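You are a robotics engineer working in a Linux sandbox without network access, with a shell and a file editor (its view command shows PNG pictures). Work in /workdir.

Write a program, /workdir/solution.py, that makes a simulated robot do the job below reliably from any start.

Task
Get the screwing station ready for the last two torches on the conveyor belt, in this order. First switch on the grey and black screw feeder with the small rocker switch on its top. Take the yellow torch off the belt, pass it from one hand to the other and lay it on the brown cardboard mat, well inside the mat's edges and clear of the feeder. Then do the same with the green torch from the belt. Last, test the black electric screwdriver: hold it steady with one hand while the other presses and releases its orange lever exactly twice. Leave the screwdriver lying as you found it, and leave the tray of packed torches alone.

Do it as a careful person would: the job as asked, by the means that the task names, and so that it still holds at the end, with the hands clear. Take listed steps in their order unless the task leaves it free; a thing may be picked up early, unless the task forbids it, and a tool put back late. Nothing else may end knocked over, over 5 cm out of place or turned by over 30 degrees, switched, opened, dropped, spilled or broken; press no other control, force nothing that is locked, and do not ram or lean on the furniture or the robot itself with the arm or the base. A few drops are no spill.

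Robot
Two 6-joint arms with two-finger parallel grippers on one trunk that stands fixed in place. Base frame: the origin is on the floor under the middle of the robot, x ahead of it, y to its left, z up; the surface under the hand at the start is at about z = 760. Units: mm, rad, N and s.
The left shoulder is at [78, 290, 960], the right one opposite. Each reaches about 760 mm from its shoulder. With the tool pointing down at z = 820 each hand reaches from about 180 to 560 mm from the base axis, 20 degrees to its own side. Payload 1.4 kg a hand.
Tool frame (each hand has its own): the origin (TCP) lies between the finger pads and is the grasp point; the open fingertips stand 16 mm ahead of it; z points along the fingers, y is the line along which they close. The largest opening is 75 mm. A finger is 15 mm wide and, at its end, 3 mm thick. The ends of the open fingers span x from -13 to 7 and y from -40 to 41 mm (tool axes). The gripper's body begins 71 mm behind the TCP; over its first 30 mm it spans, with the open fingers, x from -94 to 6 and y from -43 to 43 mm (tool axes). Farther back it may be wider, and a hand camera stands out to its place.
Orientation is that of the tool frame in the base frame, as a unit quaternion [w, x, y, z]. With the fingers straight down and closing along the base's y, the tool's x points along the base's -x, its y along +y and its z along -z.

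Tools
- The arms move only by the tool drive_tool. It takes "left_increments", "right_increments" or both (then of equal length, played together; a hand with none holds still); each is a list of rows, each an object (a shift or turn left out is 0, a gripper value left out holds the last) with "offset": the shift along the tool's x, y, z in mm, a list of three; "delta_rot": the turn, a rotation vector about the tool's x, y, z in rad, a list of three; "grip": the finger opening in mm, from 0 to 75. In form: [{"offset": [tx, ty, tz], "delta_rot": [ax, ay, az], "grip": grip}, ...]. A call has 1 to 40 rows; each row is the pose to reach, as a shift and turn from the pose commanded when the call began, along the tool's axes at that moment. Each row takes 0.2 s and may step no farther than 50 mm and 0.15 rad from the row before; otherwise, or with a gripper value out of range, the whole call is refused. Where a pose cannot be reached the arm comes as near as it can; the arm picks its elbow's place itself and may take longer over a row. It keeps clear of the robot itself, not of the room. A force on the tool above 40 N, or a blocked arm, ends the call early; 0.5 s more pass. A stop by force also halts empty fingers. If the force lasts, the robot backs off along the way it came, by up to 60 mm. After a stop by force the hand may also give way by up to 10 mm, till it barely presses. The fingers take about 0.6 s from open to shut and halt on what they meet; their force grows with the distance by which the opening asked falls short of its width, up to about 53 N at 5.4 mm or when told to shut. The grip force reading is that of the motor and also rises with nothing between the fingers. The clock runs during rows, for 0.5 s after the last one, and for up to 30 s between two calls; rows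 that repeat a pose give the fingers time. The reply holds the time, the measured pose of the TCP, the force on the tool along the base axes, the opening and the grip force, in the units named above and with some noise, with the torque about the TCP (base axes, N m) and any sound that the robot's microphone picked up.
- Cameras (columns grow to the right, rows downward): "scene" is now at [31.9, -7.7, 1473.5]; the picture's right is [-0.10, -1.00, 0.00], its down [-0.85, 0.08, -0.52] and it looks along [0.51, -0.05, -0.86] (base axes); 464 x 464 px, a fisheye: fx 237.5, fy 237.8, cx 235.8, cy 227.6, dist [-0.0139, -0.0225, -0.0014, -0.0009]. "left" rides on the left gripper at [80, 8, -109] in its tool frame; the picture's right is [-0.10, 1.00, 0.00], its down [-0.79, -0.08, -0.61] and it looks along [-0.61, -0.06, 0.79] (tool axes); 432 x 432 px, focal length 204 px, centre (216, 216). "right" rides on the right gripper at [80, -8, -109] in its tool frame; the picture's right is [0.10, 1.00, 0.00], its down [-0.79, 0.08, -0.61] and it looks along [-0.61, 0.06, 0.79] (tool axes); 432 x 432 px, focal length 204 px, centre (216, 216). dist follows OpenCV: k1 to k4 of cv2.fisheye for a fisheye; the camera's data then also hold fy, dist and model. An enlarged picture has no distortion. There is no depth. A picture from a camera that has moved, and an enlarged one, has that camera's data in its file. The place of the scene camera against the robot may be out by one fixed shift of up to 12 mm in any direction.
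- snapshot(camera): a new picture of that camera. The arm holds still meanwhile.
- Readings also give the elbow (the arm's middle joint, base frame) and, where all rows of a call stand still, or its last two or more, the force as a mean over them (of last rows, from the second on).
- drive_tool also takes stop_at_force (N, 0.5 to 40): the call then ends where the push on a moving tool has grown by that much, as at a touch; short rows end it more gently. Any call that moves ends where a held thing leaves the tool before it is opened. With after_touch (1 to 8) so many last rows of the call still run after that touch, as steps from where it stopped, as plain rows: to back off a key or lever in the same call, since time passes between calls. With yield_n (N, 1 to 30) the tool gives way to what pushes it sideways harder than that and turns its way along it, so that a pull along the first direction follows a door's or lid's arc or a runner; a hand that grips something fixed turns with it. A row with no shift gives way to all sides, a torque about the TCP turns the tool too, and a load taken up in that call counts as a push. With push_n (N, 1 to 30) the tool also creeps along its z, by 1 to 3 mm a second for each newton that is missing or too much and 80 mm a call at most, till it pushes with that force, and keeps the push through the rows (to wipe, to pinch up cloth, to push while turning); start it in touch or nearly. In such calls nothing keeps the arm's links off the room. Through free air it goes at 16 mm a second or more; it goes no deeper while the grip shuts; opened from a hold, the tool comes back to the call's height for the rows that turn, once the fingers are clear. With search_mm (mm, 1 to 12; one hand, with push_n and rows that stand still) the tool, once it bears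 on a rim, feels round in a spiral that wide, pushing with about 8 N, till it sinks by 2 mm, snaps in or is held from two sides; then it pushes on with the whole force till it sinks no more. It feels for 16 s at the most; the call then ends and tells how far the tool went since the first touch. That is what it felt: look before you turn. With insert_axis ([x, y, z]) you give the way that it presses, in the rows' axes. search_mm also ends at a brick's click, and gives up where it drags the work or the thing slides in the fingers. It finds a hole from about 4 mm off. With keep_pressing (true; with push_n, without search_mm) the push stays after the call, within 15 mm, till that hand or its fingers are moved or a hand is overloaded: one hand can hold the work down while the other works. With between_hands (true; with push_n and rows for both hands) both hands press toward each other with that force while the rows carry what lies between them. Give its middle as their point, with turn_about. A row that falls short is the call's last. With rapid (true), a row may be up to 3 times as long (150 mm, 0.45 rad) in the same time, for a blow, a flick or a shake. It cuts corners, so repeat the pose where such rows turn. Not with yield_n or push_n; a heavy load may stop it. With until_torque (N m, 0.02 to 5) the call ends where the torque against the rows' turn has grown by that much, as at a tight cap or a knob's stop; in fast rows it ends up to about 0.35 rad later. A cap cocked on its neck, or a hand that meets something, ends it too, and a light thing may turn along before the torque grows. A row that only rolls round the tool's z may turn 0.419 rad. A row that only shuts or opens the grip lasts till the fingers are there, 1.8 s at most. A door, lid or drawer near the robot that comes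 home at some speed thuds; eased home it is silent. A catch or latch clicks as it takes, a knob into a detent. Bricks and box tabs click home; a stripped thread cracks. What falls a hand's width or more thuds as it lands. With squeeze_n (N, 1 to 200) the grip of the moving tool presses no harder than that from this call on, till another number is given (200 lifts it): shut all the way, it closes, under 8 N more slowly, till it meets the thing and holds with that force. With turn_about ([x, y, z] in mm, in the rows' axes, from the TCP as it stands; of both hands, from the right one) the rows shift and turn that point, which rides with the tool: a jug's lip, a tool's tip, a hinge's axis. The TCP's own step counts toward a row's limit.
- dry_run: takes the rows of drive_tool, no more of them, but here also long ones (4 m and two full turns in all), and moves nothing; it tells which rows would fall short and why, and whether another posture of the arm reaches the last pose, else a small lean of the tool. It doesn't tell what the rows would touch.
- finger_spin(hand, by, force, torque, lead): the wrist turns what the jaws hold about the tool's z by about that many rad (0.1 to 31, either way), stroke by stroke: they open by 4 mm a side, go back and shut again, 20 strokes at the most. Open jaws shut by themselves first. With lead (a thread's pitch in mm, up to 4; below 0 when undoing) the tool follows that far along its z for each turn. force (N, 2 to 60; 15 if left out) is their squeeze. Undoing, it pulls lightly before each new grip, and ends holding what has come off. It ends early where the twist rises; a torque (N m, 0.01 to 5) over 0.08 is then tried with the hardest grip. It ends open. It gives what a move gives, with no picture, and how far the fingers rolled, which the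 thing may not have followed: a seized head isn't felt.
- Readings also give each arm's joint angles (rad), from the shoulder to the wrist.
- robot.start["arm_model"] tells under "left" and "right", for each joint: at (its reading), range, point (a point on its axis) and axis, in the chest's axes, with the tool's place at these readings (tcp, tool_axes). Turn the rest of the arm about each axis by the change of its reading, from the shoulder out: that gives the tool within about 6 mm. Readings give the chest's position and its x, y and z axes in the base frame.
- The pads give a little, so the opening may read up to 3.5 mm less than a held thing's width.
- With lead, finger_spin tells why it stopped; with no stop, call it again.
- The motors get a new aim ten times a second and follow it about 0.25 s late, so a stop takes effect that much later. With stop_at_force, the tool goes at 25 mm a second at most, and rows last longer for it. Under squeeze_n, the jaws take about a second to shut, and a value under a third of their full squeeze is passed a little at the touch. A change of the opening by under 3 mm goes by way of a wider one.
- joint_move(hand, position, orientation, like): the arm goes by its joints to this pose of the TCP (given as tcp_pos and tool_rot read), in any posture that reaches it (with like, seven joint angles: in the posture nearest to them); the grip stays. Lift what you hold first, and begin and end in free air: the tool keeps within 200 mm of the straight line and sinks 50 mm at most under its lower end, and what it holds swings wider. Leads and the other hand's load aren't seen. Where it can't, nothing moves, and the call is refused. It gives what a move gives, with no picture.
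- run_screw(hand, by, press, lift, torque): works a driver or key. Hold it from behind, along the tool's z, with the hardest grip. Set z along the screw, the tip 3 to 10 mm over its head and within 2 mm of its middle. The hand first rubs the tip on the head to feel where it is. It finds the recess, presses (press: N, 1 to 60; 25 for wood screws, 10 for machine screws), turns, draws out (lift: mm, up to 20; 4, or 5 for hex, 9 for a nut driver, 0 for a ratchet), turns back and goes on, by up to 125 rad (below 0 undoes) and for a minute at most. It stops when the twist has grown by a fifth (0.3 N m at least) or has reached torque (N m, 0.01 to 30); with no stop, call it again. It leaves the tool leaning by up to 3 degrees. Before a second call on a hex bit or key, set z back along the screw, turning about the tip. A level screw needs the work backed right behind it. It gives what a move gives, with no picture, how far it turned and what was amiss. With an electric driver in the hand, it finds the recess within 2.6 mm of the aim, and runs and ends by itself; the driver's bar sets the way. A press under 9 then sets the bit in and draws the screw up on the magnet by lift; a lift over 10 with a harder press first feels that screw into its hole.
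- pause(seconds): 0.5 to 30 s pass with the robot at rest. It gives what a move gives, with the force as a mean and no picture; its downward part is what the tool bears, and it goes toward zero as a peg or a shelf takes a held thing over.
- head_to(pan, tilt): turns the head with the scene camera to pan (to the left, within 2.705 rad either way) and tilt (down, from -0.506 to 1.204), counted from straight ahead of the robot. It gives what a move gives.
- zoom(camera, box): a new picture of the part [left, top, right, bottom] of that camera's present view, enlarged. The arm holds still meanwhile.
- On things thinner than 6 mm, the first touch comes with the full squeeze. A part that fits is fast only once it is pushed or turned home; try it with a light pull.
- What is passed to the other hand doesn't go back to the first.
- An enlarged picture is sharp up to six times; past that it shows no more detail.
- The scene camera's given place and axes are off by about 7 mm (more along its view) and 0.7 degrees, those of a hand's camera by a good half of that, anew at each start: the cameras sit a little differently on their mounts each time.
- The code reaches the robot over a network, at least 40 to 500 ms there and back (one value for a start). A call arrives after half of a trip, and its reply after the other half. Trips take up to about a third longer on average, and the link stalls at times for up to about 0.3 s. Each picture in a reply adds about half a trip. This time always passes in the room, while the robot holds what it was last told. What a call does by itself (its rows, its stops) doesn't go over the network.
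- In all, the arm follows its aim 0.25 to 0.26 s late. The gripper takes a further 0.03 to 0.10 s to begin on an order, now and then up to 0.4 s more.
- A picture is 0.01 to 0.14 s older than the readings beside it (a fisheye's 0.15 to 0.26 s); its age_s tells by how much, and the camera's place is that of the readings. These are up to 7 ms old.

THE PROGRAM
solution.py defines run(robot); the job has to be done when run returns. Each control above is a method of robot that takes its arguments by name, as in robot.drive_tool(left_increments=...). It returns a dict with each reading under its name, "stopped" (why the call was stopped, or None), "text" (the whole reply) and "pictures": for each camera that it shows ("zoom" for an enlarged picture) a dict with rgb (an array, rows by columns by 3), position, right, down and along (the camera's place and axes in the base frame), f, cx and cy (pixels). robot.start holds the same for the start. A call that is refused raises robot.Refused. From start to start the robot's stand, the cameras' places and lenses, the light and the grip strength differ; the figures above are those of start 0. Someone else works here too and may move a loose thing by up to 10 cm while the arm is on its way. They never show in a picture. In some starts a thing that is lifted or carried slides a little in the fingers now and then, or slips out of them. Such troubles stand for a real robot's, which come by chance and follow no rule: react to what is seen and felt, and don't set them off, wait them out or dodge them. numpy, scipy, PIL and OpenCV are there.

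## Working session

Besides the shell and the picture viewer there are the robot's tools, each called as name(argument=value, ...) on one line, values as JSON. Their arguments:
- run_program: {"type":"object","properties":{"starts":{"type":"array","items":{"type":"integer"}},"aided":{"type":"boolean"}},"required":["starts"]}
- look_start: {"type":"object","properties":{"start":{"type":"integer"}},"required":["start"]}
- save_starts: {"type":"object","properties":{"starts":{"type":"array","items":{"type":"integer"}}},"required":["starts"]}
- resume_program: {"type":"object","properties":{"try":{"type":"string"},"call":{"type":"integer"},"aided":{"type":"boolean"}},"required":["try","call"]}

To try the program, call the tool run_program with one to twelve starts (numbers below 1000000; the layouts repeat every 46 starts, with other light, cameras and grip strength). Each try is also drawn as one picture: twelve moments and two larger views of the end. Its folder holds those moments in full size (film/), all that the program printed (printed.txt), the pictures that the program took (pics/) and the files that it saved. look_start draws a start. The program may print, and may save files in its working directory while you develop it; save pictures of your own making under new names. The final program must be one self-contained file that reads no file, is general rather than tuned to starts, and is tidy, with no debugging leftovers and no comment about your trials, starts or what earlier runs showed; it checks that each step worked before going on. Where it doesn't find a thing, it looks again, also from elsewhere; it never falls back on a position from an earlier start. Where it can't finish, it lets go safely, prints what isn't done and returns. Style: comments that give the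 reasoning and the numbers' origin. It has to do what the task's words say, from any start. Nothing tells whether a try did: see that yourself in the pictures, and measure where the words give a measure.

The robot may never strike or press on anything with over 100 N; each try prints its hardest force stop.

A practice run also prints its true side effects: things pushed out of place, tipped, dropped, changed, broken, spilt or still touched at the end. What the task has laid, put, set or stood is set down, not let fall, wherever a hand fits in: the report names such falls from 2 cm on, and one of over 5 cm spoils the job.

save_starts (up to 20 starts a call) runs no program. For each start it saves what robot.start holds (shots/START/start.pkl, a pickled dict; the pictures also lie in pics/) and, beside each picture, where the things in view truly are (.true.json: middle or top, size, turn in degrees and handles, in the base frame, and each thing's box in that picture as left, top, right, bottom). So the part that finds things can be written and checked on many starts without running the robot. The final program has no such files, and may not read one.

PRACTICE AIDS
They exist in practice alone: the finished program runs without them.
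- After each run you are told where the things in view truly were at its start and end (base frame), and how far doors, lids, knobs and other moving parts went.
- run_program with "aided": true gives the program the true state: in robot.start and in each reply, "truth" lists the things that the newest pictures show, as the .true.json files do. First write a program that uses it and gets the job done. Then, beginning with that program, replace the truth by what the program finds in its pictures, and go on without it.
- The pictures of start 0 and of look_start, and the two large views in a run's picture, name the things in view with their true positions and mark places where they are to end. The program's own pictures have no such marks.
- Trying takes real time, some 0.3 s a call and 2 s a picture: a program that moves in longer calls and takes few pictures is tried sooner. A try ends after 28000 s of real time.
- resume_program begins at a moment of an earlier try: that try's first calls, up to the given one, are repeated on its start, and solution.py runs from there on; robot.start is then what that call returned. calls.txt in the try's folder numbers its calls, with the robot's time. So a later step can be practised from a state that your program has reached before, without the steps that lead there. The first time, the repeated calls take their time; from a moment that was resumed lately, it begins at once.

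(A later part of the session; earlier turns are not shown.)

```bash
cd /workdir && ls && ls dev src && cat dev/rec.py && cat dev/mk.sh && cat dev/x_click.py
```

```text
dev
pics
runs
shots
solution.py
src
start0
dev:
col.py
common.py
dims.py
dims2.py
e1.py
e2.py
e3.py
e4.py
ed.py
ik2.py
kin.py
lib0.py
load.py
m1.py
m2.py
m3.py
m4.py
m5.py
m6.py
mk.sh
mont.py
ov.py
q.py
r1.py
rec.py
s.py
shape.py
show.py
summ.py
summ2.py
t1.py
t2.py
t3.py
tips.py
tips2.py
tr.py
v.py
x_click.py

src:
p0_doc.py
p1_geom.py
p2_pic.py
p3_things.py
p4_arms.py
p5_job.py


# ======== development recorder
import pickle as _pk, time as _tm, traceback as _tb
np.set_printoptions(precision=1,suppress=True,linewidth=200)
_LOG=[]; _FITS=[]; _OUT=[]; _T={'t':0,'truth':[]}
def _f(T): return f"{T[:3,3]}{Rotation.from_matrix(T[:3,:3]).as_euler('ZYX',degrees=True)}"
def _p(*a): _OUT.append(f"{len(_LOG):3d} {_T['t']:5.1f} "+' '.join(map(str,a)))
_print=print
def print(*a): _p('##',*a); (a[0]!='Done:') and _print(*a)
class _Rec:
    def __init__(s,r): s.r=r; s.start=r.start; s.Refused=r.Refused
    def __getattr__(s,n):
        def call(**k):
            r=getattr(s.r,n)(**k); _LOG.append((n,k,{**r,'pictures':{c:{a:b for a,b in d.items() if a!='rgb'} for c,d in (r.get('pictures') or {}).items()}})); _T['t']=r.get('t',_T['t'])
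            if r.get('truth') and n in('zoom','snapshot'): _T['truth']=r['truth']
            x=[l for l in r['text'].split('\n') if not l.startswith(('t:','left_','right_','chest','head pan','left joints','right joints','taken')) and 'times; it' not in l]
            if x: _p('TEXT',x)
            return r
        return call
_fit=fit
def fit(pic,thing,guess,spread,reach=0):
    pose,q=_fit(pic,thing,guess,spread,reach)
    if pic.fingers:
        _FITS.append(dict(n=len(_LOG),eye=pic.eye,name=thing.name,roll=getattr(thing,'roll',None),guess=guess,pose=pose,q=q,spread=spread,reach=reach,tool=_T['arm'].pose,opening=_T['arm'].opening,arm=_T['arm'].name,offset=_T['arm'].offset))
        _p('  fit',len(_FITS)-1,_T['arm'].name[0],thing.name[:6],'q %.2f'%q,'like %.2f'%thing.likeness(pic,pose) if isinstance(thing,Torch) else '',_f(shift(*-_T['arm'].offset)@pose),'d',_f(inv(guess)@pose))
    return pose,q
def _wrap(cls,name,pre=None,post=None):
    f=getattr(cls,name)
    def g(s,*a,**k):
        pre and pre(s,*a,**k); n=len(_LOG); t=_tm.process_time(); r=f(s,*a,**k); _T['n']=len(_LOG)-n; _T['cpu']=round(_tm.process_time()-t,1); post and post(s,r,*a,**k); return r
    setattr(cls,name,g)
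_wrap(Arm,'look',lambda s,*a:_T.update(arm=s))
_wrap(Arm,'calibrate',None,lambda s,r:_p('calib',s.name,r,s.mount))
_wrap(Arm,'agree',None,lambda s,r,*a:_p('offset',s.name,s.offset))
_wrap(Arm,'settle',None,lambda s,r,g,t:_p('  settle',s.name[0],_T['n'],'err',(s.pose-g)[:3,3],'lag',(s.pose-s.aim)[:3,3],'F',s.force))
_wrap(Arm,'grip',None,lambda s,r,*a,**k:_p('grip',s.name,a,s.opening,s.pose[:3,3]-s.offset,'F',s.force))
def _tr(s): return ' '.join(f"{np.array(r[s.name+'_tcp_pos'])[2]:.1f}/{r[s.name+'_wrist_force'][2]:.0f}" for n,k,r in _LOG[-_T['n']:] if n=='drive_tool')
_wrap(Arm,'lower',None,lambda s,r,*a:_p('lower',_tr(s),'torch',_f(s.pose@s.hold)))
_wrap(Arm,'press',None,lambda s,r,c,w:_p('press',r,'contact z %.1f'%c[2,3],_tr(s)))
_wrap(Station,'take_in',None,lambda s,r,v:_p('survey',_T['cpu'],*[f"{t.name[:6]} {t.pose[:2,3]} {heading(t.pose[:3,0]):.0f} r{-roll_to_top(t.pose@getattr(t,'roll',np.eye(4))):.0f}" for t in r]))
_wrap(Station,'plan_pass',None,lambda s,r,t,g,gr:_p('plan_pass',_T['cpu'],g.name,gr,r is not None and _f(r),'mid',s.mat_middle()))
_wrap(Station,'plan_spot',None,lambda s,r,*a:_p('plan_spot',_T['cpu'],_f(r),'room %.0f'%s.room(r,s.obstacles())))
def _h(s): T=inv(s.hold); return '%s at %.0f z %.0f pitch %.0f open %.1f'%(s.name,T[0,3],T[2,3],np.degrees(np.arcsin(abs(T[0,2]))),s.opening)
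_wrap(Arm,'check_hold',None,lambda s,r:_p('hold',_h(s)))
_run=run
def run(robot):
    try: _run(_Rec(robot))
    except Exception: _p(_tb.format_exc()); _print(_tb.format_exc()[-600:])
    finally:
        if not _T.get('replay'):
            _pk.dump(dict(start=robot.start,log=_LOG,fits=_FITS),open('log.pkl','wb')); open('dbg.txt','w').write('\n'.join(_OUT)+'\n')
#!/bin/sh
cd /workdir; if [ "$1" = final ]; then cat src/p*.py > solution.py; else cat src/p*.py dev/rec.py $2 > solution.py; fi; python3 -m py_compile solution.py && wc -l solution.py; rm -rf __pycache__
_see=Arm.see
def _see2(s,thing,guess,doubt): _T['last']=thing,_see(s,thing,guess,doubt); return _T['last'][1]
Arm.see=_see2
_drive=Arm.drive
def _drive2(s,*a,**k):
    c=s.clicks; _drive(s,*a,**k)
    if s.clicks>c:
        th,g=_T['last']; g=level(g) if isinstance(th,Feeder) else g
        pic=s.look(apply(g,th.EXTENT),14); P,q=fit(pic,th,g,(5,5,5)+th.SWAY,10); _p('TIP in thing',th.name,_f(inv(P)@s.pose@FINGERTIP))
Arm.drive=_drive2
```

```bash
cd /workdir && cat src/p0_doc.py src/p1_geom.py src/p2_pic.py
```

```text
"""Get the screwing station ready: feeder on, two torches passed and laid, screwdriver tested.

The scene camera finds things to about 2 cm, anew before every step, since they may be
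moved. Each hand then closes in by its own camera, fitting the thing's outline, so that
only the place of the thing against the fingers counts and the arm's errors drop out.
A step that goes wrong raises Trouble; the hands then let go safely and it is tried again.
"""

import contextlib
import itertools

import cv2
import numpy as np
from scipy import ndimage
from scipy.optimize import differential_evolution
from scipy.spatial.distance import cdist
from scipy.spatial.transform import Rotation

BENCH_Z = 760.0  # given with the task; belt and mat lie within 2 mm of it


class Trouble(Exception):
    """A step did not work; the caller lets go, looks again and may repeat it."""


def best_of(options, least):
    """Of pairs of score and choice the best choice; None if no score reaches least."""
    score, choice = max(options, key=lambda option: option[0], default=(least, None))
    return choice if score >= least else None


# ------------------------------------------------------------------ geometry
# A pose is a 4 x 4 matrix. Lengths are in mm, angles in degrees.

def unit(v):
    return np.asarray(v, float) / np.linalg.norm(v, axis=-1, keepdims=True)


def shift(x=0.0, y=0.0, z=0.0):
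    pose = np.eye(4)
    pose[:3, 3] = x, y, z
    return pose


def twist(offset, rotation):
    pose = shift(*offset)
    pose[:3, :3] = cv2.Rodrigues(np.asarray(rotation, float))[0]
    return pose


def turn(axis, degrees):
    return twist((0, 0, 0), np.eye(3)["xyz".index(axis)] * np.radians(degrees))


def tilted(pitch):
    """The tool with its fingers down, then swung forward (to +x) by pitch."""
    return turn("y", 180 - pitch)


def rotvec(pose):
    return Rotation.from_matrix(pose[:3, :3]).as_rotvec()


def inv(pose):
    return np.linalg.inv(pose)


def apply(pose, points):
    return np.asarray(points, float) @ pose[:3, :3].T + pose[:3, 3]


def heading(v):
    return np.degrees(np.arctan2(v[1], v[0]))


def level(pose):
    """The same place and heading, with z straight up."""
    return shift(*pose[:3, 3]) @ turn("z", heading(pose[:3, 0]))


def roll_to_top(pose):
    """The turn about a pose's x that makes its z point most nearly up."""
    return heading((pose[2, 2], -pose[2, 1]))


def gap(a, b):
    """Distance and angle between two poses."""
    step = inv(a) @ b
    return np.linalg.norm(step[:3, 3]), np.degrees(np.linalg.norm(rotvec(step)))


def path_through(poses, mm, degrees):
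    """Steps of at most mm and degrees from the first pose through the others."""
    path = []
    for a, b in zip(poses, poses[1:]):
        step = inv(a) @ b
        count = max(1, int(np.ceil(np.max(np.divide(gap(a, b), (mm, degrees))))))
        rotation = rotvec(step)
        path += [a @ twist(step[:3, 3] * t, rotation * t) for t in np.arange(1, count + 1) / count]
    return path


def section(x, half_width, half_height, corner):
    """Points round a cross-section at x: a rectangle with rounded corners."""
    angles = (np.arange(32) + 0.5) * np.pi / 16
    ring = np.c_[np.cos(angles), np.sin(angles)]
    flats = np.sign(ring) * (half_width - corner, half_height - corner)
    return np.c_[np.full(32, x), flats + corner * ring]


def lathe(*profile):
    """Points of a round part along x, from pairs of x and radius."""
    return np.vstack([section(x, r, r, r) for x, r in profile])


def lattice(*axes):
    return np.array(list(itertools.product(*axes)), float)


class Box:
    """A block that spans xs and ys about a pose and rises top mm over the bench."""

    def __init__(self, pose, xs, ys, top):
        self.inverse = inv(shift(z=-pose[2, 3]) @ level(pose))
        self.low, self.high = np.transpose([xs, ys, (0, BENCH_Z + top)])

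    @classmethod
    def around(cls, points, top):
        middle, sides, angle = cv2.minAreaRect(points.astype(np.float32))
        return cls(shift(*middle) @ turn("z", angle), *np.outer(sides, (-0.5, 0.5)), top)

    def distance(self, points):
        p = apply(self.inverse, points)
        return np.linalg.norm(p - np.clip(p, self.low, self.high), axis=-1)

    def margin(self, points):
        """How far points lie inside the block's edges, seen from above."""
        p = apply(self.inverse, points)
        return np.minimum(p - self.low, self.high - p)[..., :2].min(-1)


def clearance(balls, boxes, others=None):
    """The least distance from spheres (x, y, z, radius) to boxes and to other spheres."""
    distances = [np.full(len(balls), np.inf)] + [box.distance(balls[:, :3]) for box in boxes]
    if others is not None:
        distances.append(np.min(cdist(balls[:, :3], others[:, :3]) - others[:, 3], axis=1))
    return np.min(np.min(distances, axis=0) - balls[:, 3])


# ------------------------------------------------------------------ pictures

def plastic(rgb):
    """High on both torch colours, which lack blue; the ratio keeps it high in shade."""
    g, b = rgb[..., 1], rgb[..., 2]
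    return 0.3 * (g - b) + 130 * np.clip((g - b) / (g + 10), 0.3, 1)


def redness(rgb):
    """Over 80 on the lever and on the rocker's mark, under 45 on the mat."""
    return rgb[..., 0] - rgb[..., 1]


def colours(rgb):
    """Masks by colour. They rest on ratios, which hold under any brightness.

    Red over green is about 0.3 on green, 1.15 on yellow, 1.45 on cardboard and over 2
    on orange and red; of these two only orange has clearly more green than blue.
    """
    r, g, b = np.moveaxis(rgb, -1, 0)
    vivid = (g - b > 45) & (g - b > 0.55 * g)
    warm = (r - g > 50) & (r > 1.75 * g)
    return {"green": vivid & (r < 0.75 * g),
            "yellow": vivid & (r >= 0.75 * g) & (r < 1.4 * g),
            "orange": warm & (g - b >= 0.15 * (r - g)),
            "red": (r - g > 25) & (r > 1.35 * g) & (g - b < 0.15 * (r - g)),
            "brown": ~warm & ~vivid & (r > 1.12 * g) & (r > 1.3 * b) & (r > 30),
            "dull": ~vivid & ~warm}


def colour_cast(rgb):
    """The tint that camera and light give to greys, of which the wall has most."""
    pixels = cv2.blur(rgb, (5, 5)).reshape(-1, 3).astype(float)
    pixels = pixels[(pixels.min(1) > 40) & (pixels.max(1) < 240)]
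    tints, cast = pixels / pixels.mean(1, keepdims=True), np.ones(3)
    for tolerance in (0.35, 0.18, 0.1):
        cast = np.median(tints[np.ptp(tints / cast, axis=1) < tolerance], axis=0)
    return cast


def patches(mask, least):
    """The mask of each connected patch of at least so many cells, largest first."""
    labels, _ = ndimage.label(mask)
    sizes = np.bincount(labels.ravel())
    return [labels == i for i in np.argsort(-sizes) if i and sizes[i] >= least]


class Picture:
    """A picture with its camera, whose stated place is put right by correction."""

    def __init__(self, data, correction=(0, 0, 0), cast=1):
        self.rgb = cv2.GaussianBlur((data["rgb"] / cast).astype(np.float32), (0, 0), 0.7)
        self.size = np.array(self.rgb.shape[1::-1])
        self.eye = np.add(data["position"], correction)
        self.pose = shift(*self.eye)
        self.pose[:3, :3] = np.transpose([data["right"], data["down"], data["along"]])
        self.f = data["f"]
        self.centre = np.array([data["cx"], data["cy"]]) - 0.5  # as array indices
        self.dist = data.get("dist")
        self.hand, self.fingers = None, []  # of a hand's camera: the tool, its fingers' outlines

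    def depth(self, points):
        return np.maximum((points - self.eye) @ self.pose[:3, 2], 5)

    def project(self, points):
        p = apply(inv(self.pose), points)
        if self.dist is None:
            return self.centre + self.f * p[..., :2] / np.maximum(p[..., 2:], 5)
        r = np.linalg.norm(p[..., :2], axis=-1, keepdims=True) + 1e-9
        angle = np.arctan2(r, p[..., 2:])
        angle *= np.polyval([*self.dist[::-1], 1], angle ** 2)
        return self.centre + self.f * angle * p[..., :2] / r

    def rays(self, pixels):
        """Rays through pixels of a picture without distortion."""
        return (pixels - self.centre) / self.f @ self.pose[:3, :2].T + self.pose[:3, 2]

    def colour_at(self, points):
        """The colours seen at an array (rows by columns) of points; black out of view."""
        return cv2.remap(self.rgb, self.project(points).astype(np.float32), None, cv2.INTER_LINEAR)

    def shows(self, points):
        """Which points are in view; the fingers hide only what lies beyond their near face."""
        pixels = self.project(points)
        shown = np.all((pixels >= 2) & (pixels < self.size - 3), axis=-1)
        for finger in self.fingers:
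            shown &= ~finger.covers(pixels, 3) | (apply(inv(self.hand), points)[:, 0] > 6)
        return shown

    def box_round(self, points, margin):
        """A square to enlarge, margin mm wider than the points; at most six times."""
        pixels = self.project(points)
        half = np.ptp(pixels, axis=0).max() / 2 + margin * self.f / self.depth(points).mean()
        half = int(np.clip(half, self.size[0] / 12, self.size[0] / 2))
        middle = np.clip((pixels.min(0) + pixels.max(0)) / 2, half, self.size - half).astype(int)
        return [*(middle - half).tolist(), *(middle + half).tolist()]


class Hull:
    """The outline of a convex part in a picture."""

    def __init__(self, pic, pose, points):
        pixels = pic.project(apply(pose, points))
        order = cv2.convexHull(pixels.astype(np.float32), returnPoints=False).ravel()
        self.points, self.pixels = points[order], pixels[order]
        self.depths = pic.depth(apply(pose, self.points))
        sides = np.roll(self.pixels, -1, 0) - self.pixels
        self.lengths = np.linalg.norm(sides, axis=1) + 1e-9
        self.normals = sides[:, ::-1] * (1, -1) / self.lengths[:, None]

    def covers(self, pixels, margin):
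        return (pixels @ self.normals.T - np.sum(self.pixels * self.normals, 1)).max(1) < margin

    def edge(self, count):
        """Points of the part evenly spread over its outline, and the outward normals."""
        ends = np.cumsum(self.lengths)
        along = (np.arange(count) + 0.5) / count * ends[-1]
        i = np.searchsorted(ends, along)
        j = (i + 1) % len(ends)
        t = 1 - (ends[i] - along) / self.lengths[i]
        t = t * self.depths[i] / (t * self.depths[i] + (1 - t) * self.depths[j])  # perspective
        return self.points[i] + t[:, None] * (self.points[j] - self.points[i]), self.normals[i]


def sample(field, pixels):
    return ndimage.map_coordinates(field, [pixels[..., 1], pixels[..., 0]], order=1, mode="nearest")


def find_edges(field, pixels, normals, span):
    """How far along each normal the field falls most steeply, and how steeply."""
    steps = np.arange(-span - 2, span + 2.1, 0.5)
    profile = sample(field, pixels[:, None] + steps[:, None] * normals[:, None])
    fall, steps = profile[:, :-4] - profile[:, 4:], steps[2:-2]
    best = 1 + np.argmax((fall * np.exp(-0.5 * (steps / span) ** 2))[:, 1:-1], axis=1)
    before, peak, after = (fall[np.arange(len(best)), best + k] for k in (-1, 0, 1))
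    fine = 0.25 * (after - before) / np.maximum(2 * peak - before - after, 1e-3)
    return steps[best] + np.clip(fine, -0.5, 0.5), peak


def align(pic, thing, guess, reach, tip):
    """Lay a thing's model roughly on its colour, within reach mm and tip degrees of pitch."""
    options = []
    scale = pic.f / np.maximum(pic.depth(apply(guess, thing.EXTENT)), 40).mean()
    field = cv2.GaussianBlur(thing.field(pic.rgb), (0, 0), 1.2 * scale)
    for pitch in tip * np.array([0, -0.5, 0.5, -1, 1]):
        pose = guess @ turn("y", pitch)
        points, normals = thing.outline(pic, pose)
        points = apply(pose, points)
        scales = pic.f / np.maximum(pic.depth(points), 40)[:, None]  # pixels to the mm
        across = np.linalg.svd([points.mean(0) - pic.eye])[2][1:]
        shifts = lattice(*[np.arange(-reach, reach + 1, max(1.5, reach / 28))] * 2) @ across
        pixels = pic.project(points + shifts[:, None])
        inside, outside = (sample(field, pixels + mm * scales * normals) for mm in (-2, 2))
        contrast = np.mean(inside - outside, 1)
        options.append((contrast.max(), shift(*shifts[contrast.argmax()]) @ pose))
    return best_of(options, -np.inf)


def fit(pic, thing, guess, spread, reach=0):
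    """Move a thing's model until its outline lies on the edges of its colour.

    spread tells how far the guess may be off (mm along and degrees about the thing's
    axes); it settles what the picture leaves open. With reach, a coarse search comes
    first. Gives the pose and the share of the outline that was found there.
    """
    field = thing.field(pic.rgb)
    pose = align(pic, thing, guess, reach, 1.5 * spread[4]) if reach else guess
    stiffness = 1 / np.r_[spread[:3], np.radians(spread[3:])] ** 2
    grain = max(0.7, thing.GRAIN * pic.f / pic.depth(pose[:3, 3]))  # pixels
    for span in grain * np.array([14, 11, 8, 8, 5, 5, 4]):
        points, normals = thing.outline(pic, pose)
        shown = pic.shows(apply(pose, points))
        if shown.sum() < 20:
            return pose, 0.0
        points, normals = points[shown], normals[shown]
        pixels = pic.project(apply(pose, points))
        offsets, falls = find_edges(field, pixels, normals, span)
        edges = pixels + offsets[:, None] * normals
        trust = np.clip(falls / 10 - 0.5, 0, 1)  # noise alone falls by less than 5
        nudges = [twist(d[:3], d[3:]) for d in 1e-3 * np.eye(6)]
        for _ in range(4):
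            miss, *others = (np.sum((edges - pic.project(apply(pose @ n, points))) * normals, 1)
                             for n in [np.eye(4), *nudges])
            slopes = (miss - np.array(others)) / 1e-3
            # Stray edges fade out. Neighbours share their errors, so all count as 30.
            weights = trust / (1 + (miss / (0.3 * span)) ** 2) ** 2 * 30 / len(miss) / grain ** 2
            back = inv(pose) @ guess
            step = np.linalg.solve(
                (slopes * weights) @ slopes.T + np.diag(stiffness),
                slopes @ (weights * miss) + stiffness * np.r_[back[:3, 3], rotvec(back)])
            pose = pose @ twist(step[:3], step[3:])
    return pose, np.mean((np.abs(miss) < 2.5 * grain) & (trust > 0.3))
```

```bash
cd /workdir && cat src/p3_things.py
```

```text
# ------------------------------------------------------------------ things
# Their shapes and sizes are measured from enlarged pictures of them. Where they lie is
# never assumed: pose is where the scene camera last saw them.

class Thing:
    """What fit and the hands need to know of a thing."""

    EXTENT = None  # points that a picture of it should take in
    GRAIN = None  # how exact its model is, mm
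    SWAY = (5, 5, 5)  # how far its angles may be off in a hand's view
    pose = None

    def looks_right(self, pic, pose):
        return True


class Torch(Thing):
    """Axes: origin in the middle, x towards the head, z out of the side that is uppermost.

    The model has its solar panel on top; roll turns it to the side that it lies on. The
    half with the panel has the colour that names the torch, the rest has the other.
    """

    BODY = np.vstack([section(-84, 18, 14.3, 7.6), section(-80.5, 19.8, 16, 9.5),
                      section(32, 20.4, 18, 11)])
    HEAD = lathe((30, 19), (40, 23.3), (50, 26.4), (60, 27.5), (76, 27.5), (84, 26))
    PANEL = lattice((-58.5, 30.3), (-12, 12), (17.4,))
    LYING = shift(z=BENCH_Z + 23) @ turn("y", -3)  # the thick head raises its end
    EXTENT, GRAIN = np.vstack([BODY, HEAD]), 0.55
    field = staticmethod(plastic)

    def __init__(self, colour, roll=0):
        self.name = colour + " torch"
        self.colour = colour
        self.underside = "green" if colour == "yellow" else "yellow"
        self.roll = turn("x", roll)
        self.pose = None
        self.taker = None  # the arm that it has been passed to

    def outline(self, pic, pose):
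        """Points of the model on its edges, and the picture directions out of the plastic."""
        pose = pose @ self.roll
        body, head, panel = (Hull(pic, pose, part) for part in (self.BODY, self.HEAD, self.PANEL))
        edges = []
        for part, other in ((body, head), (head, body)):
            points, normals = part.edge(70)
            x, y, z = points.T
            plug, lamps = (x < -60) & (abs(y) < 12) & (z < 0), (abs(x - 12) < 24) & (abs(z) < 12)
            keep = ~(plug | lamps | other.covers(pic.project(apply(pose, points)), 1))
            edges.append((points[keep], normals[keep]))
        eye = apply(inv(pose), pic.eye)
        if eye[2] - 18 > 0.15 * np.linalg.norm(eye):  # the panel is not seen edge on
            points, normals = panel.edge(60)
            keep = (eye[0] < 60) | ~head.covers(pic.project(apply(pose, points)), 2)
            edges.append((points[keep], -normals[keep]))
        points, normals = (np.vstack(column) for column in zip(*edges))
        return apply(self.roll, points), normals

    def likeness(self, pic, pose):
        """The share of spots facing the camera that have the colour they should have."""
        pose = pose @ self.roll
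        angles = np.radians([-160, -130, -90, -50, -20, 20, 50, 90, 130, 160])
        spots = [((x, 27 * y, 27 * z), (0, y, z)) for x in (56, 74)
                 for y, z in zip(np.cos(angles), np.sin(angles))]
        spots += [((x, 17 * y, 14 * z), unit((0, y, z)))
                  for x, y, z in lattice((-66, -45, -25), (-1, 1), (-1, 1))]
        names = [self.colour if point[2] > 0 else self.underside for point, _ in spots]
        spots += [((x, 0, 18 * z), (0, 0, z)) for z, x in lattice((1, -1), (-18, -12, -6, 0))]
        names += ["dull"] * 4 + [self.underside] * 4  # the panel is black, or white with glare
        points, normals = (np.array(column, float) for column in zip(*spots))
        facing = np.sum(unit(apply(inv(pose), pic.eye) - points) * normals, 1) > 0.3
        points = apply(pose, points)
        seen = colours(pic.colour_at(points[None])[0])
        right = np.array([seen[name][i] for i, name in enumerate(names)])
        facing &= pic.shows(points)
        return (right[facing].sum() + 1) / (facing.sum() + 1)

    def looks_right(self, pic, pose):
        end_on = abs(unit(apply(inv(pose), pic.eye))[0]) > 0.9  # no spots to judge by
        return end_on or self.likeness(pic, pose) > 0.6

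    @staticmethod
    def balls(pose):
        return np.array([(*apply(pose, (x, 0, 0)), 28 if x > 40 else 22) for x in range(-64, 65, 25)])

    def boxes(self):
        return [Box(self.pose, (-84, 35), (-21, 21), 44), Box(self.pose, (35, 84), (-28, 28), 56)]


class Feeder(Thing):
    """Axes: origin on the rocker's red mark, x to the back, y along the rocker to its pivot."""

    name = "feeder's switch"
    MARK = lattice((-2.7, 2.7), (-4, 4), (-0.5, 0))
    MARK_Z = BENCH_Z + 148
    EXTENT, GRAIN, SWAY = MARK, 0.12, (15, 3, 3)
    field = staticmethod(redness)

    def outline(self, pic, pose):
        return Hull(pic, pose, self.MARK).edge(60)

    def boxes(self):
        return [Box(self.pose, (-104, 23), (-13, 112), 148),
                Box(self.pose, (-156, -104), (-13, 112), 82),  # the step in front
                Box(self.pose, (-156, -104), (25, 75), 117)]  # the screw guide on it


class Screwdriver(Thing):
    """Axes: origin on its axis under the lever's middle, x to the bit, z through the lever."""

    name = "screwdriver"
    LEVER = np.vstack([lattice((-46,), (-6, 6), (20.5, 23.5)), lattice((46,), (-6, 6), (22.5, 25.5))])
    RING = lathe((136, 5.6), (145, 5.6))
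    AXIS_Z = BENCH_Z + 22
    EXTENT, GRAIN = np.vstack([LEVER, RING]), 0.35
    field = staticmethod(redness)

    def outline(self, pic, pose):
        edges = [Hull(pic, pose, self.LEVER).edge(90)]
        if unit(apply(inv(pose), pic.eye) - (140, 0, 0))[0] > -0.8:  # else the body hides the ring
            edges.append(Hull(pic, pose, self.RING).edge(45))
        return [np.vstack(column) for column in zip(*edges)]

    def boxes(self):
        return [Box(self.pose, (-140, 117), (-22, 22), 46), Box(self.pose, (117, 176), (-6, 6), 28)]


# ------------------------------------------------------------------ the bench from above

CELL = 2  # mm; GRID covers all that the hands can reach
GRID = np.moveaxis(np.mgrid[130:870:CELL, -520:520:CELL], 0, -1).astype(float)


class Overview:
    """Two overlapping pictures of the scene camera, of the bench's left and right half."""

    def __init__(self, left, right):
        self.left, self.right = left, right

    def picture_of(self, pose):
        return self.left if pose[1, 3] > 0 else self.right

    def plan(self, z):
        """The colours over GRID; true to scale for whatever lies at height z."""
        points = np.insert(GRID, 2, z, axis=2)
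        return np.where(GRID[..., 1:] > 0, self.left.colour_at(points), self.right.colour_at(points))

    def torch_cells(self, z):
        seen = colours(self.plan(z))
        return ndimage.binary_fill_holes(ndimage.binary_closing(seen["yellow"] | seen["green"]))

    def find_mat(self):
        """The rectangle round the largest brown area, so glare and things on it don't count."""
        brown = ndimage.binary_opening(colours(self.plan(BENCH_Z))["brown"], iterations=2)
        found = patches(brown, (200 / CELL) ** 2)
        return Box.around(GRID[found[0]], 2) if found else None

    def find_tray(self):
        """The largest heap of torches; it is 135 mm high and overhangs its tray."""
        heap = ndimage.binary_closing(self.torch_cells(BENCH_Z + 95), iterations=3)
        found = patches(heap, (140 / CELL) ** 2)
        return Box.around(GRID[found[0]], 135) if found else None

    def find_feeder(self):
        """A small red mark in the corner of a grey top, whose edges give the heading."""
        rgb = self.plan(Feeder.MARK_Z)
        grey = np.ptp(rgb, axis=2) < 8 + 0.25 * rgb.max(2)
        slopes = sum(k * ndimage.gaussian_filter(rgb.mean(2), 1.5, order)
                     for k, order in ((1, (1, 0)), (1j, (0, 1))))
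        options = []
        for cells in patches(colours(rgb)["red"], 4):
            mark = GRID[cells].mean(0)
            near = slopes[grey & (np.linalg.norm(GRID - mark, axis=2) < 120)]
            # In the fourth power, edges at right angles to each other agree.
            edges = np.degrees(np.angle(np.sum(near ** 4 / (abs(near) ** 2 + 1e-6)))) / 4
            for yaw in edges + np.arange(0, 360, 90):
                x, y = np.moveaxis((GRID - mark) @ turn("z", yaw)[:2, :2], 2, 0)
                top = (x > -100) & (x < 15) & (y > -8) & (y < 108)
                behind = (x > 35) & (x < 60) & (y > -8) & (y < 108)
                share = (grey[top].sum() - 2 * grey[behind].sum()) * CELL ** 2 / (115 * 116)
                options.append((share, shift(*mark, Feeder.MARK_Z) @ turn("z", yaw)))
        return best_of(options, 0.75)

    def find_screwdriver(self):
        """A long orange strip, with a small orange ring in line with it."""
        seen = colours(self.plan(Screwdriver.AXIS_Z))
        rings = [GRID[cells].mean(0) for cells in patches(seen["orange"] | seen["red"], 6)]
        for cells in patches(colours(self.plan(Screwdriver.AXIS_Z + 18))["orange"], 100):
            lever = GRID[cells].mean(0)
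            along = np.linalg.svd(GRID[cells] - lever, full_matrices=False)[2][0]
            for ring, way in itertools.product(rings, (along, -along)):
                pose = shift(*lever, Screwdriver.AXIS_Z) @ turn("z", heading(way))
                x, y, _ = apply(inv(pose), (*ring, 0))
                if abs(x - 140) < 20 and abs(y) < 30:  # y tells how far it has rolled
                    pose = pose @ shift(y=y) @ turn("x", np.degrees(np.arcsin(np.clip(y / 22, -1, 1))))
                    pic = self.picture_of(pose @ shift(45))
                    pose, found = fit(pic, Screwdriver(), pose, (5, 1, 1, 15, 1, 1))
                    if found > 0.7:
                        return pose
        return None

    def find_torches(self, tray):
        """Poses of torch-shaped patches outside the tray."""
        points = np.insert(GRID, 2, BENCH_Z + 30, axis=2)
        sight = self.left.eye - points
        cells = self.torch_cells(BENCH_Z + 30) & (tray.distance(points + 65 * sight / sight[..., 2:]) > 4)
        stencil = np.moveaxis(np.mgrid[-100:101:CELL, -100:101:CELL], 0, -1)
        yaws, scores = range(0, 360, 10), []
        for yaw in yaws:
            x, y = np.moveaxis(stencil @ turn("z", yaw)[:2, :2], 2, 0)
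            inside = (abs(x) < 86) & (abs(y) < np.interp(x, (30, 55), (21, 28)))
            rim = ndimage.binary_dilation(inside, iterations=5) & ~inside
            scores.append(cv2.filter2D(cells.astype(np.float32), -1, inside / inside.sum()
                                       - 0.5 * rim / rim.sum(), borderType=cv2.BORDER_CONSTANT))
        score, which, poses = np.max(scores, 0), np.argmax(scores, 0), []
        while score.max() > 0.5:
            cell = np.unravel_index(score.argmax(), score.shape)
            poses.append(shift(*GRID[cell]) @ turn("z", yaws[which[cell]]) @ Torch.LYING)
            score[np.all(abs((GRID - GRID[cell]) @ poses[-1][:2, :2]) < (110, 35), axis=2)] = 0
        return poses

    def match(self, colour, patch, roll):
        """How well a patch shows that torch lying on that side, and the fitted torch."""
        pic, torch = self.picture_of(patch), Torch(colour, roll)
        torch.pose, found = fit(pic, torch, patch, (10, 10, 1, 5, 1, 10))
        return torch.likeness(pic, torch.pose) if found > 0.5 else 0, torch
```

```bash
cd /workdir && cat src/p4_arms.py
```

```text
# ------------------------------------------------------------------ arms

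FINGERTIP = shift(5.5, 0, 15.5)  # the edge of the shut fingers that a tilted hand presses with


class Arm:
    """One arm: its moves, its camera, its reach and the room that it takes up.

    pose is where the tool is read to be and aim where it has been told to be; the soft
    joints leave up to a centimetre between them. Both include offset, which makes them
    agree with the scene camera, so that all planning can use that camera's positions.
    """

    def __init__(self, robot, name):
        self.robot, self.name = robot, name
        self.side = 1 if name == "left" else -1
        self.offset = np.zeros(3)
        self.read(robot.start)
        self.aim = self.first_pose = self.pose
        self.first_view = Picture(robot.start["pictures"][name])
        self.mount = np.zeros(3)  # how far the camera sits from its stated place, tool axes
        self.load = None  # the torch in the fingers
        self.hold = None  # its pose in the tool's frame
        self.clicks = 0  # how many were heard while this arm moved

        model, joints = robot.start["arm_model"][name], [0, 1, 3, 4, 5, 6]  # the third is fixed
        chest = np.array(robot.start["chest position"])
        points, axes = np.array(model["point"])[joints] + chest, np.array(model["axis"])[joints]
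        tool = shift(*(model["tcp"] + chest))
        tool[:3, :3] = np.transpose(model["tool_axes"])
        wrist = points[5] + axes[5] * ((points[4] - points[5]) @ axes[5])
        self.wrist = apply(inv(tool), wrist)
        self.shoulder = np.r_[points[0, :2], points[1, 2]]
        self.links = np.linalg.norm(np.diff([self.shoulder, *points[1:4], wrist], axis=0), axis=1)
        senses = np.sign([axes[0, 2], 1, 1, 1, axes[4] @ np.cross(axes[1], tool[:3, 2]),
                          axes[5] @ tool[:3, 2]])
        travel = (np.transpose(model["range"]) - model["at"])[:, joints]
        self.limits = np.sort(self.posture(tool)[0] + senses * travel, axis=0)

    def posture(self, pose):
        """Joint angles for a pose, the reach left over, and the elbow and forearm's end."""
        offset, upper, lower, last = self.links
        wrist = apply(pose, self.wrist) - self.shoulder - self.offset
        out, up, z = unit(wrist * (1, 1, 0)), np.array([0, 0, 1]), pose[:3, 2]
        side = np.array([-out[1], out[0], 0])
        dip = np.arctan2(-z[2], z @ out)
        x, y = wrist @ out - offset - last * np.cos(dip), wrist[2] + last * np.sin(dip)
        bend = np.arccos(np.clip((x * x + y * y - upper ** 2 - lower ** 2) / (2 * upper * lower), -1, 1))
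        lift = np.arctan2(-y, x) - np.arctan2(lower * np.sin(bend), upper + lower * np.cos(bend))
        angles = [np.arctan2(out[1], out[0]), lift, bend, dip - lift - bend,
                  -np.arcsin(np.clip(z @ side, -1, 1)), np.arctan2(*side @ pose[:3, :2])]
        base = self.shoulder + self.offset + offset * out
        elbow = base + upper * (np.cos(lift) * out - np.sin(lift) * up)
        return np.array(angles), upper + lower - np.hypot(x, y), elbow, base + x * out + y * up

    def slack(self, pose):
        """The reserve in mm at a pose; a degree to a joint's limit counts as 3 mm."""
        angles, spare, _, _ = self.posture(pose)
        return min(spare, 3 * np.degrees(np.min([angles - self.limits[0], self.limits[1] - angles])))

    def balls(self, pose, opening, loaded=True):
        """Spheres (x, y, z, radius) that fill hand and forearm, after the task's figures."""
        finger = np.array([(1, 2, 11, 5), (-2, 3, -4, 8), (-6, 4, -22, 11), (-28, 3, -32, 10),
                           (-8, 9, -50, 14), (-36, 7, -52, 14), (-62, 3, -56, 12)], float)
        finger[:, 1] += opening / 2
        body = [(x, y, -76, 17) for x, y in lattice((-78, -12), (-28, 0, 28))]
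        body += [(-44, 0, -100, 40), (-44, 0, -135, 35), (*self.wrist, 40)]
        camera = [(86, 8 * self.side, -117, 18), (55, 0, -122, 14), (22, 0, -120, 16)]
        balls = np.vstack([finger, finger * (1, -1, 1, 1), body, camera])
        if self.load and loaded:
            balls = np.vstack([balls, Torch.balls(self.hold)])
        forearm = np.linspace(*self.posture(pose)[2:], 6)
        return np.vstack([np.c_[apply(pose, balls[:, :3]), balls[:, 3]], np.c_[forearm, [40] * 6]])

    def read(self, reply):
        w, *xyz = reply[self.name + "_tool_rot"]
        self.pose = shift(*(reply[self.name + "_tcp_pos"] + self.offset))
        self.pose[:3, :3] = Rotation.from_quat([*xyz, w]).as_matrix()
        self.opening = reply[self.name + "_opening"]
        self.force = np.array(reply[self.name + "_wrist_force"])

    def agree(self, seen, known):
        """Renew offset from one thing's pose by this hand and by the scene camera."""
        change = shift(*(known - seen)[:2, 3])
        self.offset = self.offset + change[:3, 3]
        self.pose, self.aim = change @ self.pose, change @ self.aim
        return change @ seen

    def drive(self, path, grip=None, **options):
        """Play a path of up to 40 poses, one to a row."""
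        steps = [inv(self.aim) @ pose for pose in path]
        rows = [{"offset": step[:3, 3].tolist(), "delta_rot": rotvec(step).tolist()} for step in steps]
        if grip is not None:
            rows[0]["grip"] = grip
        reply = self.robot.drive_tool(**{self.name + "_increments": rows}, **options)
        self.read(reply)
        self.clicks += sum(line.count("click") for line in reply["text"].splitlines()
                           if line.startswith("heard"))
        if reply["stopped"] or "out of reach" in reply["text"]:
            self.aim = min(path_through([self.aim, *path], 4, 1),
                           key=lambda pose: np.dot(gap(pose, self.pose), (1, 3)))
            if gap(self.aim, self.pose)[0] > 20:
                self.aim = self.pose
            raise Trouble(reply["stopped"] or f"the {self.name} hand could not reach")
        self.aim = path[-1]

    def move(self, *stops, speed=10, grip=None):
        """Go through poses in straight lines, speed mm to a row, and come to rest."""
        path = path_through([self.aim, *stops], speed, 2 + speed / 6) + [stops[-1]]
        for first in range(0, len(path), 40):
            self.drive(path[first:first + 40], grip if first == 0 else None)

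    def settle(self, goal, tolerance):
        """Go to a pose, aiming past it by as much as the joints lag, but never hard."""
        for _ in range(4):
            lag = np.clip((self.aim - self.pose)[:3, 3], -22, 22)
            self.move(shift(*lag) @ goal)
            if gap(self.pose, goal)[0] < tolerance:
                break

    def grip(self, opening, squeeze=200):
        self.drive([self.aim], opening, squeeze_n=squeeze)
        self.drive([self.aim] * 2)

    def look(self, points, margin):
        """An enlarged picture of these points from the hand's camera."""
        as_at_first = self.first_pose @ shift(*-self.mount) @ inv(self.pose)
        box = self.first_view.box_round(apply(as_at_first, points), margin)
        pic = Picture(self.robot.zoom(camera=self.name, box=box)["pictures"]["zoom"],
                      self.offset + self.pose[:3, :3] @ self.mount)
        finger = np.vstack([lattice((-4, 6), (0, 3.4), (16,)), lattice((-94, 6), (0, 22), (-56,))])
        pic.hand = self.pose
        pic.fingers = [Hull(pic, self.pose, (finger + (0, self.opening / 2, 0)) * (1, side, 1))
                       for side in (-1, 1)]
        return pic

    def calibrate(self):
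        """Place the camera by its view of the open fingertips, dark against the room.

        Its stated place is off by several mm, which is more than the rocker is wide.
        """
        tips = lattice((6,), (-39.2, 39.2), (16,))
        pic = self.look(apply(self.pose, tips), 18)
        grey = pic.rgb.mean(2)
        backdrop = np.median(pic.colour_at(apply(self.pose, lattice((0,), range(-20, 21), (16,)))[None]))
        fingers = [cells for cells in patches(grey < 0.6 * backdrop, 2000) if cells[-1].any()]
        if not fingers:
            return False
        rays = pic.rays(np.argwhere(np.any(fingers, 0))[:, ::-1]) @ self.pose[:3, :3]
        rays /= rays[:, 2:]
        eye = apply(inv(self.pose), pic.eye)
        across = []
        for tip in tips:
            near = rays[abs(rays[:, 1] - (tip - eye)[1] / (tip - eye)[2]) < 0.15]
            if len(near) < 500:
                return False
            end = near[:, 0].max()
            ray = unit((end, near[near[:, 0] > end - 0.012, 1].mean(), 1))
            across.append(np.eye(3) - np.outer(ray, ray))
        # The camera is where the two sight lines, drawn back from the tips, come closest.
        place = np.linalg.solve(sum(across), sum(a @ tip for a, tip in zip(across, tips)))
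        if np.linalg.norm(place - eye) > 18 or np.linalg.norm(across[0] @ (place - tips[0])) > 1.2:
            return False
        self.mount = place - eye
        return True

    def see(self, thing, guess, doubt):
        """A thing's pose by the hand's camera, from a guess that is good to doubt mm."""
        pic = self.look(apply(guess, thing.EXTENT), doubt + 6)
        pose, found = fit(pic, thing, guess, (doubt / 2,) * 3 + thing.SWAY, doubt)
        if found < 0.55 or not thing.looks_right(pic, pose) or gap(pose, guess)[0] > 1.5 * doubt + 5:
            raise Trouble(f"the {thing.name} is not where it was seen")
        return pose

    def close_in(self, thing, seen, stance, heights, tolerance):
        """Go down to stance(seen, height) in stages, looking at the thing after each.

        The hand's true tilt is some degrees off, so only a short last leg comes out right.
        """
        for height in heights:
            self.settle(stance(seen, height), tolerance + height / 8)
            seen = self.see(thing, seen, 14)
        for _ in range(3):
            if gap(self.pose, stance(seen, heights[-1]))[0] < 2 * tolerance:
                return seen
            self.settle(stance(seen, heights[-1]), tolerance)
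            seen = self.see(thing, seen, 8)
        if gap(self.pose, stance(seen, heights[-1]))[0] > 3.5 * tolerance:
            raise Trouble(f"the {self.name} hand does not get to the {thing.name}")
        return seen

    def check_hold(self):
        """See how the torch sits now. The flat fingers only let it slide and pitch."""
        if not 30 < self.opening < 50:
            raise Trouble(f"the {self.name} hand does not hold the {self.load.name}")
        pic = self.look(apply(self.pose @ self.hold, Torch.EXTENT), 25)
        options = []
        for pitch in (0, -10, 10, -22, 22):
            pose, found = fit(pic, self.load, self.pose @ turn("y", pitch) @ self.hold,
                              (8, 1, 5, 2, 6, 1.5))
            options.append((found - abs(pitch) / 200, inv(self.pose) @ pose))
            if found > 0.85:
                break
        self.hold = best_of([*options, (0.6, self.hold)], 0)

    def lower(self):
        """Sink until the load rests: the hand then stops following its aim."""
        heights = [self.pose[2, 3]]
        self.move(shift(z=-18) @ self.aim, speed=5)
        for count in range(1, 22):
            self.move(shift(z=-4) @ self.aim, speed=2)
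            heights.append(self.pose[2, 3])
            under_way = heights[0] - heights[-1] > 15 or count > 6  # not just sticking joints
            if count > 3 and under_way and heights[-4] - heights[-1] < 4:
                return
        raise Trouble("nothing bears the torch")

    def press(self, contact, way, depth):
        """Push along way, at most depth past the pose contact, until it clicks; draw back.

        A step of 2 mm adds 3 N at most. The lever needs 8 N and the screwdriver slides
        at 20 N, so the push is given up in between.
        """
        start, rest, before = self.pose, self.force, self.clicks
        for _ in range(22):
            clicked = self.clicks > before
            aside = (contact - self.pose)[:3, 3]
            aside -= way * (aside @ way)
            self.move(shift(*(2 * way + np.clip(0.7 * aside, -1.5, 1.5))) @ self.aim, speed=1.5)
            too_far = (rest - self.force) @ way > 16 or (self.pose - contact)[:3, 3] @ way > depth
            if clicked or too_far:  # the one step past the click makes sure of it
                break
        self.settle(shift(*-6 * way) @ start, 4)
        return self.clicks > before
```

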